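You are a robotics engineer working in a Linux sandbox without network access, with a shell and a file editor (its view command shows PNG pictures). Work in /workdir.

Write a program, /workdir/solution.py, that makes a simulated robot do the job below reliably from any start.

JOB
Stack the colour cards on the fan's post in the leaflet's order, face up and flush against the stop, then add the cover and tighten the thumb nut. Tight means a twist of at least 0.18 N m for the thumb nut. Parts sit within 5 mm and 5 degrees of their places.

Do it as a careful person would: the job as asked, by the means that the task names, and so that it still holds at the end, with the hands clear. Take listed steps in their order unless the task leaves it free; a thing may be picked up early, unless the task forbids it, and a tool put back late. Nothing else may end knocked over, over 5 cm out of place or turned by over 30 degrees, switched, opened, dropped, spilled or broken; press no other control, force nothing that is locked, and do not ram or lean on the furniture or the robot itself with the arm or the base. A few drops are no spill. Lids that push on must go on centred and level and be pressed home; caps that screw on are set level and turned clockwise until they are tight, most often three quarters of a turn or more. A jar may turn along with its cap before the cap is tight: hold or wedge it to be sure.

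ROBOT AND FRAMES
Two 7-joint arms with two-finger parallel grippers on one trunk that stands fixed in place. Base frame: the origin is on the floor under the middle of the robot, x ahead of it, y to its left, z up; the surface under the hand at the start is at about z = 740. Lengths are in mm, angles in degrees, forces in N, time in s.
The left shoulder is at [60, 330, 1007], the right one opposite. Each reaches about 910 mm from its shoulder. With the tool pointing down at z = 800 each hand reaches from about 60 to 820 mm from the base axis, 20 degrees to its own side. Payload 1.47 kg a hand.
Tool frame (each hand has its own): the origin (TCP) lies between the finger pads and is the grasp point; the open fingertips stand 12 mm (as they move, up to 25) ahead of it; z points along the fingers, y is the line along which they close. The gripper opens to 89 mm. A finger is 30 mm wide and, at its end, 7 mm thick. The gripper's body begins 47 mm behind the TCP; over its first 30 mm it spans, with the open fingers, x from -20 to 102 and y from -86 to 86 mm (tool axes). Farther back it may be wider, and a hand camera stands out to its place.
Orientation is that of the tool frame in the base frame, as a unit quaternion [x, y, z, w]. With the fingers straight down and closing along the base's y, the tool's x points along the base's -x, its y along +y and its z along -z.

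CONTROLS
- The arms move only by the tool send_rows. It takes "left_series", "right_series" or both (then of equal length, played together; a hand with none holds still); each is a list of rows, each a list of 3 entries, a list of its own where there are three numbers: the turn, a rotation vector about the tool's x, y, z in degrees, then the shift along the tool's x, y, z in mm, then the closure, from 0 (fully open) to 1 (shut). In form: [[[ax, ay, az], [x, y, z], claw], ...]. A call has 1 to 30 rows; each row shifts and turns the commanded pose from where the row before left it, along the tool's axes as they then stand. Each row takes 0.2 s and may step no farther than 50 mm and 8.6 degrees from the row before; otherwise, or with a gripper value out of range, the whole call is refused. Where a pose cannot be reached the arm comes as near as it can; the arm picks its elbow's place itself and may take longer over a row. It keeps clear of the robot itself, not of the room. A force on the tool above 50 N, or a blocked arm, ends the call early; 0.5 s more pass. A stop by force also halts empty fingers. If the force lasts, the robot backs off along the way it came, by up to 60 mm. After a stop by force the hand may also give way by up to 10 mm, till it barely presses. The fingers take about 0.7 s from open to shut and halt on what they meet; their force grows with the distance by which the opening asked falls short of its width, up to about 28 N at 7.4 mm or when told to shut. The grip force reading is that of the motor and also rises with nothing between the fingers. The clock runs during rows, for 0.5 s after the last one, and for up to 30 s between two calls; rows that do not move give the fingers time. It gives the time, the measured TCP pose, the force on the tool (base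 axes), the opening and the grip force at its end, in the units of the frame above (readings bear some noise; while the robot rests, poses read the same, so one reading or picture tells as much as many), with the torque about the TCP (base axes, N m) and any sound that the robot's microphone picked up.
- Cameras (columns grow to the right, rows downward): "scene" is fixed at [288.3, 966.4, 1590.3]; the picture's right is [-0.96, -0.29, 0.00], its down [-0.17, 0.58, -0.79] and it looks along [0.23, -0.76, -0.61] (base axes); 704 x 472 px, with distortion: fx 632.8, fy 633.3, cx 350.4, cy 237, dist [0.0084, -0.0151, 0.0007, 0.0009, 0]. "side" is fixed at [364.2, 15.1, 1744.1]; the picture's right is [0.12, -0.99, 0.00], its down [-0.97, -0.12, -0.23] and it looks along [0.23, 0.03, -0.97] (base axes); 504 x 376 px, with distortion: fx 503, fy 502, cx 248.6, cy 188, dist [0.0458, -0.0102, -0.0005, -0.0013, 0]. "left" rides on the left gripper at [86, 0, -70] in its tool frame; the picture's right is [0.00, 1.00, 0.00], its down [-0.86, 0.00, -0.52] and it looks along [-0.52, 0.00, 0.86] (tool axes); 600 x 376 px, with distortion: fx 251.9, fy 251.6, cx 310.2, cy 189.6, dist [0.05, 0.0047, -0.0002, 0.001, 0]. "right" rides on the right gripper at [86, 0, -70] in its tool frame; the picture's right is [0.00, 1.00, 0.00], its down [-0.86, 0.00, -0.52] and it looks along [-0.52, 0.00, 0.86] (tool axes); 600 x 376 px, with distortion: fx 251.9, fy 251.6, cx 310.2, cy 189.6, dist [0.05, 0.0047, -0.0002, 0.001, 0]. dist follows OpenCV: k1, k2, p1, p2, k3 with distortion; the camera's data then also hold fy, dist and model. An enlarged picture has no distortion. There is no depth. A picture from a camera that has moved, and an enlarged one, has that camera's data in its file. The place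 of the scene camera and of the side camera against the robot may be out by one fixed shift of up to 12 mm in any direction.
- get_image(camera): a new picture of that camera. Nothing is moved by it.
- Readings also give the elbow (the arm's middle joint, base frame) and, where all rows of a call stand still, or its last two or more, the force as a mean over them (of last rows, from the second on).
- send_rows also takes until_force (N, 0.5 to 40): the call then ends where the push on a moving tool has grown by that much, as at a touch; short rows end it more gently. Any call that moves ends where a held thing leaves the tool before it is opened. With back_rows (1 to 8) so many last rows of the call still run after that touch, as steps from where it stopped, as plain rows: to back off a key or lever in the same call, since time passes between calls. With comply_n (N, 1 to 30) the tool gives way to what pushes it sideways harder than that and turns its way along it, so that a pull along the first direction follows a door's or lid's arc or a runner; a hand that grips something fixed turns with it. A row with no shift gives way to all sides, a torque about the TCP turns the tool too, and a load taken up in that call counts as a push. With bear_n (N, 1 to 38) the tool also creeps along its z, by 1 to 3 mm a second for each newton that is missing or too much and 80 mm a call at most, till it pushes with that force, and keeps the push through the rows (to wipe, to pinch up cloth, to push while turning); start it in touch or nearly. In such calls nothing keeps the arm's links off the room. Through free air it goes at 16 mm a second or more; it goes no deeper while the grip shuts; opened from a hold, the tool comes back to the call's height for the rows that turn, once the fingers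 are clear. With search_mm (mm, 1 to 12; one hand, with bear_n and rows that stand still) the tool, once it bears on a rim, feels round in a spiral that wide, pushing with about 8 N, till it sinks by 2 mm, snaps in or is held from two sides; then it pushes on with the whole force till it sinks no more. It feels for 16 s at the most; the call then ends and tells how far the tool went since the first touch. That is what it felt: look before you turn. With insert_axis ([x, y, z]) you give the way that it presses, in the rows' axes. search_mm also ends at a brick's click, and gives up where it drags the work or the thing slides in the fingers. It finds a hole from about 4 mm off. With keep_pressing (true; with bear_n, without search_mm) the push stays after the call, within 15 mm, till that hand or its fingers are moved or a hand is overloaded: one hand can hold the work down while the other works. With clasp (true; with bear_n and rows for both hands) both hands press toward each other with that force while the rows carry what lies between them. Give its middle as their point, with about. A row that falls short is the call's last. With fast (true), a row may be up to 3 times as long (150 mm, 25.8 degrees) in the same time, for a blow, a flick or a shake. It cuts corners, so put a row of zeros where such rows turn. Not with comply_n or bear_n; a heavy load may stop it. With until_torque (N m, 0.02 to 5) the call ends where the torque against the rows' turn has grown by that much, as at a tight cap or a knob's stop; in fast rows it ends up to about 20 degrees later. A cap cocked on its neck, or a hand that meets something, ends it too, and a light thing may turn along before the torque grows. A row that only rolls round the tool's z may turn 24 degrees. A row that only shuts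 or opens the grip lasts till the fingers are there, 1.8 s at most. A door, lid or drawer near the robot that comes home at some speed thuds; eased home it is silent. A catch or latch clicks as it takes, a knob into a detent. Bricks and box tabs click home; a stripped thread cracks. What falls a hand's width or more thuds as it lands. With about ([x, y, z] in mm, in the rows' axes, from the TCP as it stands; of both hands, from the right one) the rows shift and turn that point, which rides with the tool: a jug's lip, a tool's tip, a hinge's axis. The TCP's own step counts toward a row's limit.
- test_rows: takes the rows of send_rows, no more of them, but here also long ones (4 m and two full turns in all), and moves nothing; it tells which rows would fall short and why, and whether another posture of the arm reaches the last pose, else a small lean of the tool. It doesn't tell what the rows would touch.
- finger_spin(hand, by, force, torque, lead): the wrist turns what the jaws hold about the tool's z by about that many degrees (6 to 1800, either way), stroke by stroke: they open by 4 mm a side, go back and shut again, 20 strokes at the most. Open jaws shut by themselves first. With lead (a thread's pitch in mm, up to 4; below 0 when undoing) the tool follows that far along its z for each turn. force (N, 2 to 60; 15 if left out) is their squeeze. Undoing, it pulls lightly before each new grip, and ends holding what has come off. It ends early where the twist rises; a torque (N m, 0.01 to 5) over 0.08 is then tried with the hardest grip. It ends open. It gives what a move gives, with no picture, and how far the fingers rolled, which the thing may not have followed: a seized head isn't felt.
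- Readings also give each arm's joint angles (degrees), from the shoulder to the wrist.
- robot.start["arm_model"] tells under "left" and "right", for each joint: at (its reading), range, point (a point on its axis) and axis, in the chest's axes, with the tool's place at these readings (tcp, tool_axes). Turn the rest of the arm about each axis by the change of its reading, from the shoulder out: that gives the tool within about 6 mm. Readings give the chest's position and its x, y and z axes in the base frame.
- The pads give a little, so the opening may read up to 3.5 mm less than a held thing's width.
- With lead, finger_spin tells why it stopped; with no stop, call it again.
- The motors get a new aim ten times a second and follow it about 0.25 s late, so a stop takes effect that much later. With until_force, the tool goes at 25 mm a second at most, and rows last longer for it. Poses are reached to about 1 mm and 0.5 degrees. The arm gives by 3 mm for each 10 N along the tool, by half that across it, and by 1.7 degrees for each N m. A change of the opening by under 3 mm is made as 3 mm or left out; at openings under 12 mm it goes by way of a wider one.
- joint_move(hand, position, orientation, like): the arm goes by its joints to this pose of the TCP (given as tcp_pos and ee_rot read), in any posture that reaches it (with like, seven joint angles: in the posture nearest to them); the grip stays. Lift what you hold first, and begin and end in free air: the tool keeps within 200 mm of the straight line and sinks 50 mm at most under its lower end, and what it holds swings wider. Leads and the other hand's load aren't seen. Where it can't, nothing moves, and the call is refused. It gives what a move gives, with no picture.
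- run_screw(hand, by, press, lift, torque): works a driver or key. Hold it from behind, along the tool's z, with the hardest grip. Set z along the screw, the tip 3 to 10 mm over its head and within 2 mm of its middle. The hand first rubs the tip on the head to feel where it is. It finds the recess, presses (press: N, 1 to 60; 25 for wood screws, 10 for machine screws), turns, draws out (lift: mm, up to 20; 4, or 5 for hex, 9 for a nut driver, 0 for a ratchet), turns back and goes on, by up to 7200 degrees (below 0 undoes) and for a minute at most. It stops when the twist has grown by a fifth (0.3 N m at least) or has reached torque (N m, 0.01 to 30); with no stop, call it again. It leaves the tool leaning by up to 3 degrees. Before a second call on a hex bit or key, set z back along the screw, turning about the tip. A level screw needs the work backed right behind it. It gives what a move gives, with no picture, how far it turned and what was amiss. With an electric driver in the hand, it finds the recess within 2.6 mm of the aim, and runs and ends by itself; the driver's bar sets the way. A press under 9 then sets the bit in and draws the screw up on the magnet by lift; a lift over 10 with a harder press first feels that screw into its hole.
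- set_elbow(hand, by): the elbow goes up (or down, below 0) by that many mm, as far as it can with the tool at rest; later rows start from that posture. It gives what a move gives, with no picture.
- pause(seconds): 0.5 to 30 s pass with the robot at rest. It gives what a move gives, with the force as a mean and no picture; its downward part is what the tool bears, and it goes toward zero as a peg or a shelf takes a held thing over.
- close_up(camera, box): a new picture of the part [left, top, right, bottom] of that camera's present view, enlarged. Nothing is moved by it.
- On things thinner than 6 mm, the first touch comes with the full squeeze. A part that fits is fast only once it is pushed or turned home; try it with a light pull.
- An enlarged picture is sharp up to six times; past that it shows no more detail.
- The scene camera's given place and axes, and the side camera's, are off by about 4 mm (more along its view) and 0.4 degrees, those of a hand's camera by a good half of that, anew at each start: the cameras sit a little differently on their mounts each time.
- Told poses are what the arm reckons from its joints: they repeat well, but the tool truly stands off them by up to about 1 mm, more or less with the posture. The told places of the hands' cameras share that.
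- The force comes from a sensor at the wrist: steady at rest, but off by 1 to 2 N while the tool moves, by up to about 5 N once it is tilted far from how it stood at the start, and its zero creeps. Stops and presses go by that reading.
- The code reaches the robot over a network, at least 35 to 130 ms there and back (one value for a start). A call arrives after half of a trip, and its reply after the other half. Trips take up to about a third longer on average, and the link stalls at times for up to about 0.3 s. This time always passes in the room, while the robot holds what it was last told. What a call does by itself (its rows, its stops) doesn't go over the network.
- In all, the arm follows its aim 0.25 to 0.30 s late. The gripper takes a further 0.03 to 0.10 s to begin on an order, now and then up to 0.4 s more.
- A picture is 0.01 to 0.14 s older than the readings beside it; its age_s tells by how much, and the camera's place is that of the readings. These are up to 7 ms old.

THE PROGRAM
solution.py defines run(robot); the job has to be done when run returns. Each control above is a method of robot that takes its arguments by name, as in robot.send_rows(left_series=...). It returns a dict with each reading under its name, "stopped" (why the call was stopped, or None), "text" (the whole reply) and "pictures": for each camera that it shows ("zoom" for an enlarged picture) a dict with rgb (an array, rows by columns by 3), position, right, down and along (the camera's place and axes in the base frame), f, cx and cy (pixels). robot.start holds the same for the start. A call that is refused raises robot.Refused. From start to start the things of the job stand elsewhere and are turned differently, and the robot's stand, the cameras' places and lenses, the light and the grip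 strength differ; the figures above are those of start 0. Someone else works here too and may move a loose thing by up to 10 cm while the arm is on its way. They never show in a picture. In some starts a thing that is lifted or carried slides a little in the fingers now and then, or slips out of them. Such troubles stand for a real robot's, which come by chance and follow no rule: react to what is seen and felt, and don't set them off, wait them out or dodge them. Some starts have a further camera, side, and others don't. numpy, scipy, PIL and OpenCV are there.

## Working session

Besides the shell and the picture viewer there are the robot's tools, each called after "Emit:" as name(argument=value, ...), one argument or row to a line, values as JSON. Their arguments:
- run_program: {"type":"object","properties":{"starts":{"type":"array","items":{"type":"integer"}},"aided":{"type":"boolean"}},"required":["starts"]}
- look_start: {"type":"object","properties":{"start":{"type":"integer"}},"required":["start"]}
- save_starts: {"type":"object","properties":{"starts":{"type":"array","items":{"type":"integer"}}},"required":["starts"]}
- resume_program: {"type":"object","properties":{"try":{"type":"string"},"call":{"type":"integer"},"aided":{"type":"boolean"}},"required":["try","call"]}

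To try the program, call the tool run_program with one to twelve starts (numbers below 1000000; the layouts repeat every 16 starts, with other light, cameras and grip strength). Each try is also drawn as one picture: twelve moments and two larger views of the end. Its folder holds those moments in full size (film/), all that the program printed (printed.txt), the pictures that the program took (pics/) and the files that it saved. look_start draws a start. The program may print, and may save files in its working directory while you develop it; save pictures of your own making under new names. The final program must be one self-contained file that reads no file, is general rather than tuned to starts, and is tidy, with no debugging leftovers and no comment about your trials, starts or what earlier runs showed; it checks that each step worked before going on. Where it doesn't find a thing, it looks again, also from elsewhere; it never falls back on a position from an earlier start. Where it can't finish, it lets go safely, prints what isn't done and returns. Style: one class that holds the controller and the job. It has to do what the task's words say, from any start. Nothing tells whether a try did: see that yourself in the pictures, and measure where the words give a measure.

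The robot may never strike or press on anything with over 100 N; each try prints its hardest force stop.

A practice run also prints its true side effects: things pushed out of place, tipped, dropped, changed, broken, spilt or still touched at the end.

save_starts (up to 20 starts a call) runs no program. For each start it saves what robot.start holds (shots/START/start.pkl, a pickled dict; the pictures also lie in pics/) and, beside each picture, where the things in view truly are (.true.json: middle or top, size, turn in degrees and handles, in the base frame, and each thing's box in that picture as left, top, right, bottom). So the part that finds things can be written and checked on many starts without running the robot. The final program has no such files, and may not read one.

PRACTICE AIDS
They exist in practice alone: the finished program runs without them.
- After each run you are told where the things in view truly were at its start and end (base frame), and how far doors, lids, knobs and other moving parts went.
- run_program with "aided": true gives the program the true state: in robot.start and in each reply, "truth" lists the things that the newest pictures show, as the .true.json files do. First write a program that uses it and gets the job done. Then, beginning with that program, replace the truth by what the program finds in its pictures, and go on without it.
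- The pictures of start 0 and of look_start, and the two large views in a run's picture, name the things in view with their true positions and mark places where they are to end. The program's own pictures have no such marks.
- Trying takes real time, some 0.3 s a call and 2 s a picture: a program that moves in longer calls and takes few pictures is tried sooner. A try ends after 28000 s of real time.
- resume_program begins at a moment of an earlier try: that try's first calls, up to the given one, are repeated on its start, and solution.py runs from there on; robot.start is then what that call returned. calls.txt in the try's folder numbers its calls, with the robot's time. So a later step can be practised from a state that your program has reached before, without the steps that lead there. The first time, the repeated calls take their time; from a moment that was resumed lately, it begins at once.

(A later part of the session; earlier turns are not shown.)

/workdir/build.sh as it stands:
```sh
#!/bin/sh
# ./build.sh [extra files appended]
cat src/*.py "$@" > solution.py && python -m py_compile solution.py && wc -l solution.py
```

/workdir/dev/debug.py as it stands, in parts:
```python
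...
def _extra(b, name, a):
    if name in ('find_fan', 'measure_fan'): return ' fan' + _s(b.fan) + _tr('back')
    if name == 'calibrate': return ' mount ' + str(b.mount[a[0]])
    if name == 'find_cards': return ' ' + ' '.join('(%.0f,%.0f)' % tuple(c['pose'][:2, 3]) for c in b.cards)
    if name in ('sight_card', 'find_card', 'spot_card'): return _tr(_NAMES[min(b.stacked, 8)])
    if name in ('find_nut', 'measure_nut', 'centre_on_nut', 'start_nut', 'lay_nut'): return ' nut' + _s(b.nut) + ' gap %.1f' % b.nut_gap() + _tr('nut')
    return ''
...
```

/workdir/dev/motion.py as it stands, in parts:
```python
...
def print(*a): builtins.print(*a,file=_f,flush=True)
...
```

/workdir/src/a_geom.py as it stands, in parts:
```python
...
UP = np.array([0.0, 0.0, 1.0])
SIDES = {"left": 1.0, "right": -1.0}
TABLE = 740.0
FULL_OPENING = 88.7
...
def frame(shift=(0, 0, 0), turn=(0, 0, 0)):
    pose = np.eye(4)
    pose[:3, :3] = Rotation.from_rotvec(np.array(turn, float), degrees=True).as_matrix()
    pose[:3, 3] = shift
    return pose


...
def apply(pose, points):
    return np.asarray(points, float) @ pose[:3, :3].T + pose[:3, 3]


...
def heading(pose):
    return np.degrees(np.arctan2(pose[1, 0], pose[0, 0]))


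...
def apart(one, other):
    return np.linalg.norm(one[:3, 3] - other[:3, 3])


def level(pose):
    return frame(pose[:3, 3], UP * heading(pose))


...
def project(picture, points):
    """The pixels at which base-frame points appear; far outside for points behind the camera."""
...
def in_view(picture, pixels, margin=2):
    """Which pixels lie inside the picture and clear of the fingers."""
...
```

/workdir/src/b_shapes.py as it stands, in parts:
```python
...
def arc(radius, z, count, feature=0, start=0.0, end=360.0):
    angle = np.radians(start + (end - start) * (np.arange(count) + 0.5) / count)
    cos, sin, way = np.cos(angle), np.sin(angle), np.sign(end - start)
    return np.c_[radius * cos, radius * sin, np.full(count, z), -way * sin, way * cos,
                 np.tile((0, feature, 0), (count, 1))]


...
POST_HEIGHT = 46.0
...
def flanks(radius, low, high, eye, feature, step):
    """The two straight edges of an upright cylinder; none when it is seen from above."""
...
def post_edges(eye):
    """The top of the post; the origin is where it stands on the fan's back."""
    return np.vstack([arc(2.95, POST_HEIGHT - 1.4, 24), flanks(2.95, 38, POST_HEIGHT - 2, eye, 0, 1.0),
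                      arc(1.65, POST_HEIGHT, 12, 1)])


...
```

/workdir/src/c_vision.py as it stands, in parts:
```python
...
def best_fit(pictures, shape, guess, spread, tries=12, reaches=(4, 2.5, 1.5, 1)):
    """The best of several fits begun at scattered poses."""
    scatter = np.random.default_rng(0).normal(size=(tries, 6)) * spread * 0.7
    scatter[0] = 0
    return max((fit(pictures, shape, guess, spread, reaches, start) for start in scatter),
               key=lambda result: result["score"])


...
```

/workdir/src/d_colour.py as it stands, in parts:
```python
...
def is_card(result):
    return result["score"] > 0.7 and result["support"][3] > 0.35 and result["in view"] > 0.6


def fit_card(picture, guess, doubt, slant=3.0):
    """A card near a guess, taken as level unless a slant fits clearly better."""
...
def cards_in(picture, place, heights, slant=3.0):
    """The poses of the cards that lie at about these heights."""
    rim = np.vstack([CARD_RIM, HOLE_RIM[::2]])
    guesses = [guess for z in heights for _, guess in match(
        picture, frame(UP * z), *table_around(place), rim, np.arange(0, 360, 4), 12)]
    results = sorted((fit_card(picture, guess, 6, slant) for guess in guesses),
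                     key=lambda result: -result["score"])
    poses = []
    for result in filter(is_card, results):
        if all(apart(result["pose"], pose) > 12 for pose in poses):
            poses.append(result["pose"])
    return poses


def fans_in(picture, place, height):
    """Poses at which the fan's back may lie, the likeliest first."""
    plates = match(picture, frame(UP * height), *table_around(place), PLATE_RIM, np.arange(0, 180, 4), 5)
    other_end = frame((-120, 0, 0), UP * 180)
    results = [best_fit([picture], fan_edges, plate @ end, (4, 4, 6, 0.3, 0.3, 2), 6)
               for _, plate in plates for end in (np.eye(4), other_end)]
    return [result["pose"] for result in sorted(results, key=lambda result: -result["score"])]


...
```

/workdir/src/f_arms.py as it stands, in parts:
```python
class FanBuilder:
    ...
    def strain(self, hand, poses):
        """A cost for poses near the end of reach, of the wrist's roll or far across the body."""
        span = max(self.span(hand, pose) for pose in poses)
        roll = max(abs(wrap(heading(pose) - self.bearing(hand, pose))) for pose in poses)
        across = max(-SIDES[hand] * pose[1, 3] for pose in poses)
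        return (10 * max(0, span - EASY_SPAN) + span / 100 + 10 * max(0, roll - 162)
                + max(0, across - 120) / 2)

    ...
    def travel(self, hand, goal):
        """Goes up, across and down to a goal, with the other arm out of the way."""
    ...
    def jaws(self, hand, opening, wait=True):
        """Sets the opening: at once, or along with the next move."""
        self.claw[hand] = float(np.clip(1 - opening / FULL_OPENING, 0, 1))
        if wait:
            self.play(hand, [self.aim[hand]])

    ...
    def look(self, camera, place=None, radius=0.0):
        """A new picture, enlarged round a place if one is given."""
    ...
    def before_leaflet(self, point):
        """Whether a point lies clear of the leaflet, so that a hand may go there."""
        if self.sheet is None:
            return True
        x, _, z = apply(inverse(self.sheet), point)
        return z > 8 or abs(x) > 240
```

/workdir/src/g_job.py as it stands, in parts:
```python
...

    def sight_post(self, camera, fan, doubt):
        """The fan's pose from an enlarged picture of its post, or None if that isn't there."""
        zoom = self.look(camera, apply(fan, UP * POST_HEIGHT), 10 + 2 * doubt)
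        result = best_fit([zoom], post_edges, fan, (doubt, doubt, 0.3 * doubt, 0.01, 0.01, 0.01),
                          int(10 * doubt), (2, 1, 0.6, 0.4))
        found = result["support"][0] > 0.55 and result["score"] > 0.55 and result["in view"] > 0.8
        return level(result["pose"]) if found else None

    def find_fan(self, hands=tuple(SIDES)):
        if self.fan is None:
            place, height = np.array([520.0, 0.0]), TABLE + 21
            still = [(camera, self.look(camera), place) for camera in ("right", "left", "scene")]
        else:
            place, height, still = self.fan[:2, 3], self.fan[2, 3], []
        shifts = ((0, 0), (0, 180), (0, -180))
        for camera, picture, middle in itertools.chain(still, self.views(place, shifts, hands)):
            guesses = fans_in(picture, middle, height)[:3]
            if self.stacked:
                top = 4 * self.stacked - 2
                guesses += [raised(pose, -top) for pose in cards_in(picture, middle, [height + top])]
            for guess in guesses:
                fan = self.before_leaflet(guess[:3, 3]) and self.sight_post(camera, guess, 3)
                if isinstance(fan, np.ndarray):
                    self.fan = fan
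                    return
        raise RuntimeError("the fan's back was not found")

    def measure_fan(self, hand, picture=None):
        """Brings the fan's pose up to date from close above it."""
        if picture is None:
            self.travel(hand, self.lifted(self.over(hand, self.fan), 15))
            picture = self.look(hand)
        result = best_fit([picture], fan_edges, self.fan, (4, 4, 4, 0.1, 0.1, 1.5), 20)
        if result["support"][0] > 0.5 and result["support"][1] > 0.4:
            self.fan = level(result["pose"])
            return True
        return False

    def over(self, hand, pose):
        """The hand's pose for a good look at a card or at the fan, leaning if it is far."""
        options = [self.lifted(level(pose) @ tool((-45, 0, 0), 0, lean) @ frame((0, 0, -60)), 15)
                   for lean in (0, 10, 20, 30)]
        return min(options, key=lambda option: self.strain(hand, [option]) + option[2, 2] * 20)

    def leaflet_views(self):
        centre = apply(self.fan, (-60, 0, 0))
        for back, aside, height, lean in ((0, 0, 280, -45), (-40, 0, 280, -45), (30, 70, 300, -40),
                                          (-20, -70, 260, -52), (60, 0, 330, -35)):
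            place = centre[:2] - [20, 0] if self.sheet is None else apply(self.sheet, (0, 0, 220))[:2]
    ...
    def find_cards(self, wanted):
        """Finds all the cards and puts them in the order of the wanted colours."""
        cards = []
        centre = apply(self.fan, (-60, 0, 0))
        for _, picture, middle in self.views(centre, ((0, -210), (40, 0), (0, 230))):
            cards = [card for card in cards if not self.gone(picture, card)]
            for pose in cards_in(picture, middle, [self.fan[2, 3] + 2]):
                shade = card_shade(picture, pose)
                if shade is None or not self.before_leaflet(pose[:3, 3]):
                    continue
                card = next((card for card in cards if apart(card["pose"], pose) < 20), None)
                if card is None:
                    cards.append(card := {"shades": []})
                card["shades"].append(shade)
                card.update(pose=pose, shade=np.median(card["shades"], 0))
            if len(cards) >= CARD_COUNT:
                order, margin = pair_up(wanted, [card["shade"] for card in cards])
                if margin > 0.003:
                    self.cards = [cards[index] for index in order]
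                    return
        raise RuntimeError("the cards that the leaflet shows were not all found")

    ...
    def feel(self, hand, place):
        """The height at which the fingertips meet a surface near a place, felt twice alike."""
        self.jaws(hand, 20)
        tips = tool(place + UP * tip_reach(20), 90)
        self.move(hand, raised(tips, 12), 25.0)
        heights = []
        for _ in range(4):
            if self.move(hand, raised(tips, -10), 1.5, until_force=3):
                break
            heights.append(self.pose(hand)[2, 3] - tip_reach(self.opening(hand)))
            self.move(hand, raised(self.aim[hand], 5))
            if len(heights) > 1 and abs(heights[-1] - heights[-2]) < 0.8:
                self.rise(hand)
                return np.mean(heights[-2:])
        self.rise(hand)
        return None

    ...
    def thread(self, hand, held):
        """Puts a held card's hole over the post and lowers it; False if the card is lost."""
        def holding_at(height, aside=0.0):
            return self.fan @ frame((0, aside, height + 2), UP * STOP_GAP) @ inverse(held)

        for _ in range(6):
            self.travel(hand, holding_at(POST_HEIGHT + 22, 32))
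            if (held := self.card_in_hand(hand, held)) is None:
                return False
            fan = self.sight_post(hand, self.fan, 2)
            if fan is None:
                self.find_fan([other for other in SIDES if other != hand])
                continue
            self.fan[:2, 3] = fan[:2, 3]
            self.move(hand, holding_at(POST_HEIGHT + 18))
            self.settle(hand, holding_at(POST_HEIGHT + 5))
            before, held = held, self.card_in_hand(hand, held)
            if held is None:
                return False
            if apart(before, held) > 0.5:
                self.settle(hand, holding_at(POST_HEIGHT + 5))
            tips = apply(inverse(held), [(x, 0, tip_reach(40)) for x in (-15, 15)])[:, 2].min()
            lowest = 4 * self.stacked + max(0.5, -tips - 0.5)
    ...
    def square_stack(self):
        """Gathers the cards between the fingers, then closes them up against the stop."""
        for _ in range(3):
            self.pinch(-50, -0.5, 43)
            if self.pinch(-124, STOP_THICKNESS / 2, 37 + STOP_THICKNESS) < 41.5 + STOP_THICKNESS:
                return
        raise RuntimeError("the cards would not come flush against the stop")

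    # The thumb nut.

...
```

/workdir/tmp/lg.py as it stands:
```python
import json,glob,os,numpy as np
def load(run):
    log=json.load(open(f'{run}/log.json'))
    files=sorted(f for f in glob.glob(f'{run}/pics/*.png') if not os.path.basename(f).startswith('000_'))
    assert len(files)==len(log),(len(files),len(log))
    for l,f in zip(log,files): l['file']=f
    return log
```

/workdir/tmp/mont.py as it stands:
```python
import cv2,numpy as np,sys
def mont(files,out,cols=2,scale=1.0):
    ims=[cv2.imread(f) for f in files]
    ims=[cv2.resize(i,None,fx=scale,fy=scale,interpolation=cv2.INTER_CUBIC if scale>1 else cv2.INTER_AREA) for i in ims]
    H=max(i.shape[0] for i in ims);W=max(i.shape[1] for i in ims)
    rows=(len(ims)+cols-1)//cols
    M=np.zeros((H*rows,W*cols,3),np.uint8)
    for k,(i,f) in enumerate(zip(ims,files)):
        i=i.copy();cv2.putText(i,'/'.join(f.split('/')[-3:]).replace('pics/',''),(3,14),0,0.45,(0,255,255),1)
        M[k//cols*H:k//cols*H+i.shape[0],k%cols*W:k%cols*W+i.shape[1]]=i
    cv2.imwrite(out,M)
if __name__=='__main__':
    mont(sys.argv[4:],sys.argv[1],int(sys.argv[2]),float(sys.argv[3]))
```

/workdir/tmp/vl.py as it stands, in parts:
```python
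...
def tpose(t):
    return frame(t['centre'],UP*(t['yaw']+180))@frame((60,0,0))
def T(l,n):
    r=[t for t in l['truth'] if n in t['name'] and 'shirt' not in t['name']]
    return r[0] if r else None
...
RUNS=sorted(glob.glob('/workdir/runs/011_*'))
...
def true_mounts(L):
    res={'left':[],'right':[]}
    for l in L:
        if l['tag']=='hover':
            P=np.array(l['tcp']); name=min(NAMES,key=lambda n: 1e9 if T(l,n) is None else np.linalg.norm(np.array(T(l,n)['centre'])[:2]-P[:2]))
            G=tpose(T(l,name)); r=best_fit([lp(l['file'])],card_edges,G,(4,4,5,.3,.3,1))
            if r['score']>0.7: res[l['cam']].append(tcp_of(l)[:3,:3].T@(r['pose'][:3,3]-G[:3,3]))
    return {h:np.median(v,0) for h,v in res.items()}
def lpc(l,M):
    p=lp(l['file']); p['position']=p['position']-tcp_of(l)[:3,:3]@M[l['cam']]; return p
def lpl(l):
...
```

View /workdir/tmp/a.png

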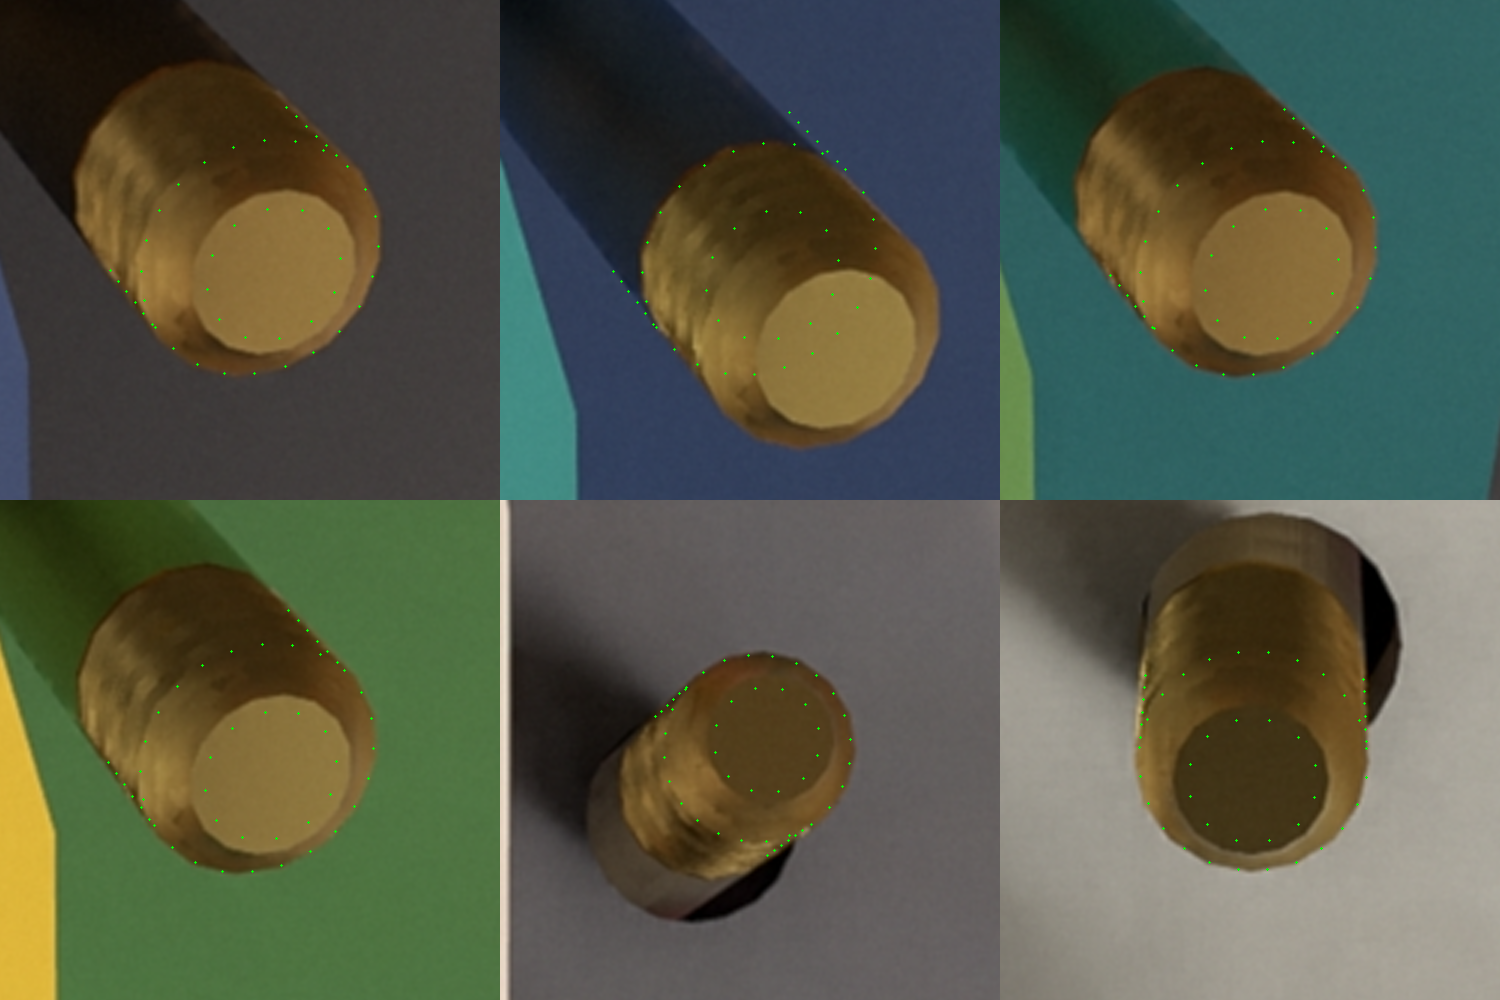

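```bash
cd /workdir && python3 - <<'EOF'
p='src/b_shapes.py'; s=open(p).read()
s=s.replace('''    return np.vstack([arc(2.95, POST_HEIGHT - 1.4, 24), flanks(2.95, 38, POST_HEIGHT - 2, eye, 0, 1.0),
                      arc(1.65, POST_HEIGHT, 12, 1)])
''','''    return np.vstack([arc(2.97, POST_HEIGHT - 1.5, 24), flanks(2.97, 38, POST_HEIGHT - 2, eye, 0, 1.0),
                      arc(2.0, POST_HEIGHT, 20, 1)])
''')
open(p,'w').write(s)
EOF
cat > tmp/t12.py <<'EOF'
from vl import *
for run in RUNS:
    L=load(run); M=true_mounts(L); out=[]; t0=time.time()
    for l in L:
        if l['tag']=='post' and 'zoom' in l['file']:
            p=lpc(l,M); b=T(l,'back'); G=frame((b['centre'][0],b['centre'][1],761),UP*(b['yaw']+180))@frame((60,0,0))
            r=best_fit([p],post_edges,G@frame((1.5,-1.5,0)),(2,2,.6,.01,.01,.01),20,(2,1,.6,.4))
            out.append((r['score'],*r['support'][:2],*(r['pose'][:2,3]-G[:2,3]),r['in view']))
    o=np.array(out); print(run[-7:],'min',o.min(0),'max',o.max(0)[3:5],'%.1f'%(time.time()-t0))
EOF
python3 tmp/t12.py
```

```text
start16 min [ 0.97  0.96  0.95 -0.19 -1.22  1.  ] max [ 0.54 -0.05] 0.8
start17 min [ 0.98  1.    0.96 -0.4  -0.43  1.  ] max [ 0.28 -0.06] 0.8
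start20 min [ 0.87  0.89  0.86 -0.49 -0.98  1.  ] max [0.23 0.34] 0.8
start22 min [ 0.96  0.96  0.92 -0.36 -0.78  1.  ] max [0.72 0.08] 0.8
start23 min [ 0.92  0.95  0.89 -0.22 -1.03  1.  ] max [ 0.73 -0.03] 0.8
start24 min [ 0.76  0.72  0.85 -0.11 -0.58  1.  ] max [0.86 0.18] 0.8
start25 min [ 0.99  1.    1.   -0.37 -0.69  1.  ] max [1.   0.18] 0.8
start26 min [ 0.95  0.92  0.96 -0.16 -1.03  1.  ] max [ 0.98 -0.1 ] 0.8
start27 min [ 0.98  1.    0.96 -0.52 -1.23  1.  ] max [ 1.08 -0.12] 0.8
start28 min [ 0.97  1.    0.96 -0.15 -0.57  1.  ] max [ 0.74 -0.  ] 0.8
start29 min [ 0.65  0.83  0.45 -0.47 -0.73  1.  ] max [0.5  0.06] 0.8
start31 min [ 0.81  0.92  0.95 -0.7  -0.99  0.5 ] max [ 0.57 -0.3 ] 0.7
```

```bash
cd /workdir && cat > tmp/t13.py <<'EOF'
from vl import *
good=[];rev=[]
for run in RUNS+['runs/012_start0','runs/012_start3','runs/012_start14','runs/012_start31']:
    L=load(run); M=true_mounts(L) if '011' in run else None
    for i,l in enumerate(L):
        if l['tag'] not in ('hover','placed','over','find_cards','views','sight_card','calibrate') or l['cam'] not in SIDES or 'zoom' in l['file']: continue
        if i%2 and M: continue
        p=lpc(l,M) if M else lpl(l)
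        if M:
            l2=dict(l); l2['mount']=-M[l['cam']]; p=lpl(l2)
        for t in l['truth']:
            if ('card' in t['name'] or 'cover' in t['name']) and t['centre'][2]<764 and abs(t['centre'][1]-T(l,'board')['centre'][1]>100 if T(l,'board') else 1):
                G=tpose(t)
                if not in_view(p,project(p,apply(G,[(0,0,0),(-110,0,0)]))).all(): continue
                r=fit_card(p,G@frame((2,-2,2)),6); good.append((r['score'],*r['support'],r['in view'],apart(r['pose'],G)))
                r=fit_card(p,G@frame((-120,0,0),UP*180),6); rev.append((r['score'],*r['support'],r['in view'],0))
    print(run,len(good),flush=True)
pickle.dump((good,rev),open('tmp/gr.pkl','wb'))
g=np.array(good);r=np.array(rev)
for q in (0,1,5,20): print('good',q,np.percentile(g,q,0))
print(np.percentile(g[:,-1],[50,95,99,100]))
for q in (100,99,95,80): print('rev',q,np.percentile(r,q,0))
EOF
time python3 tmp/t13.py | tail -12
```

```text
runs/012_start3 145
runs/012_start14 171
runs/012_start31 206
good 0 [0.9  0.89 0.87 0.   0.5  0.73 0.06]
good 1 [0.9  0.92 0.92 0.   0.58 0.77 0.11]
good 5 [0.92 0.97 0.94 0.56 0.67 0.85 0.21]
good 20 [0.94 0.99 1.   1.   0.92 0.92 1.  ]
[3.47 6.33 7.11 9.36]
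rev 100 [0.94 1.   1.   1.   1.   1.   0.  ]
rev 99 [0.89 1.   0.91 1.   1.   1.   0.  ]
rev 95 [0.83 0.99 0.78 1.   0.87 1.   0.  ]
rev 80 [0.77 0.96 0.54 0.82 0.71 1.   0.  ]
real	0m40.137s
user	0m39.921s
sys	0m0.320s
```

```bash
cd /workdir && python3 - <<'EOF'
p='src/d_colour.py'; s=open(p).read()
s=s.replace('''    return result["score"] > 0.7 and result["support"][3] > 0.35 and result["in view"] > 0.6
''','''    sides, round_end, _, hole = result["support"]
    return (result["score"] > 0.75 and result["in view"] > 0.6
            and sides > 0.7 and round_end > 0.6 and hole > 0.35)


def middle_of(card):
    return card @ frame((-60, 0, 0))
''')
s=s.replace('''        if all(apart(result["pose"], pose) > 12 for pose in poses):''','''        if all(apart(middle_of(result["pose"]), middle_of(pose)) > 18 for pose in poses):''')
s=s.replace('''    """Poses at which the fan's back may lie, the likeliest first."""''','''    """Fits of the fan's back at the places where it may lie."""''')
s=s.replace('''    results = [best_fit([picture], fan_edges, plate @ end, (4, 4, 6, 0.3, 0.3, 2), 6)
               for _, plate in plates for end in (np.eye(4), other_end)]
    return [result["pose"] for result in sorted(results, key=lambda result: -result["score"])]
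''','''    return [best_fit([picture], fan_edges, plate @ end, (4, 4, 6, 0.3, 0.3, 2), 8)
            for _, plate in plates for end in (np.eye(4), other_end)]
''')
open(p,'w').write(s)
p='src/g_job.py'; s=open(p).read()
a=s.index("    def sight_post"); b=s.index("    def over(")
s=s[:a]+'''    def find_fan(self, hands=tuple(SIDES)):
        """Tries the place that the pictures agree on best, until a close look bears one out."""
        def agreement(pose):
            return sum(result["score"] - 0.55 for result in seen if apart(result["pose"], pose) < 20)

        place = np.array([520, 0, TABLE + 21]) if self.fan is None else self.fan[:3, 3]
        seen = [result for camera in ("right", "left", "scene") if self.fan is None
                for result in fans_in(self.look(camera), place, place[2])]
        views = self.views(place, ((0, 0), (0, 180), (0, -180)), hands)
        while True:
            poses = [result["pose"] for result in seen if self.before_leaflet(result["pose"][:3, 3])]
            best = max(poses, key=agreement, default=None)
            if best is not None and agreement(best) > 0.33:
                seen = [result for result in seen if apart(result["pose"], best) >= 20]
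                self.fan = frame((*best[:2, 3], place[2]), UP * heading(best))
                if self.measure_fan(hands, 8):
                    return
            elif view := next(views, None):
                seen += fans_in(view[1], view[2], place[2])
            else:
                raise RuntimeError("the fan's back was not found")

    def measure_fan(self, hands, doubt):
        """Brings the fan's pose up to date from close above it; False if it is not there."""
        hand = min(hands, key=lambda side: self.strain(side, [self.over(side, self.fan)]))
        self.jaws(hand, FULL_OPENING, wait=False)
        self.travel(hand, self.over(hand, self.fan))
        result = best_fit([self.look(hand)], fan_edges, self.fan, (doubt, doubt, 5, 0.1, 0.1, 1.5),
                          8 * doubt)
        found = result["score"] > 0.62 and min(result["support"][:2]) > 0.45
        if found:
            self.fan = level(result["pose"])
        return found

    def sight_post(self, hand):
        """Brings the post's place up to date from an enlarged picture; False if it is not there."""
        zoom = self.look(hand, apply(self.fan, UP * POST_HEIGHT), 14)
        result = best_fit([zoom], post_edges, self.fan, (2, 2, 0.6, 0.01, 0.01, 0.01), 24,
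                          (2, 1, 0.6, 0.4))
        if result["support"][0] > 0.55 and result["score"] > 0.55 and result["in view"] > 0.7:
            self.fan[:2, 3] = result["pose"][:2, 3]
            return True
        self.find_fan([other for other in SIDES if other != hand])
        return False

'''+s[b:]
s=s.replace('''            fan = self.sight_post(hand, self.fan, 2)
            if fan is None:
                self.find_fan([other for other in SIDES if other != hand])
                continue
            self.fan[:2, 3] = fan[:2, 3]
''','''            if not self.sight_post(hand):
                continue
''')
s=s.replace('''        for _ in range(3):
            hand = min(SIDES, key=lambda side: self.strain(side, [self.over(side, self.fan)]))
            if self.measure_fan(hand):
                return
            self.find_fan()
        raise RuntimeError("the fan's back could not be measured")
''','''        if not self.measure_fan(SIDES, 4):
            self.find_fan()
''')
s=s.replace('''card = next((card for card in cards if apart(card["pose"], pose) < 20), None)''','''card = next((card for card in cards
                             if apart(middle_of(card["pose"]), middle_of(pose)) < 25), None)''')
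s=s.replace("return np.mean(heights[-2:])","return np.mean(heights[-2:]) - 0.6")
open(p,'w').write(s)
EOF
sed -i "s/if name in ('find_fan', 'measure_fan'):/if name in ('find_fan', 'measure_fan', 'sight_post'):/" dev/debug.py
./build.sh dev/debug.py && python3 -c "import solution"
```

```text
1344 solution.py
```

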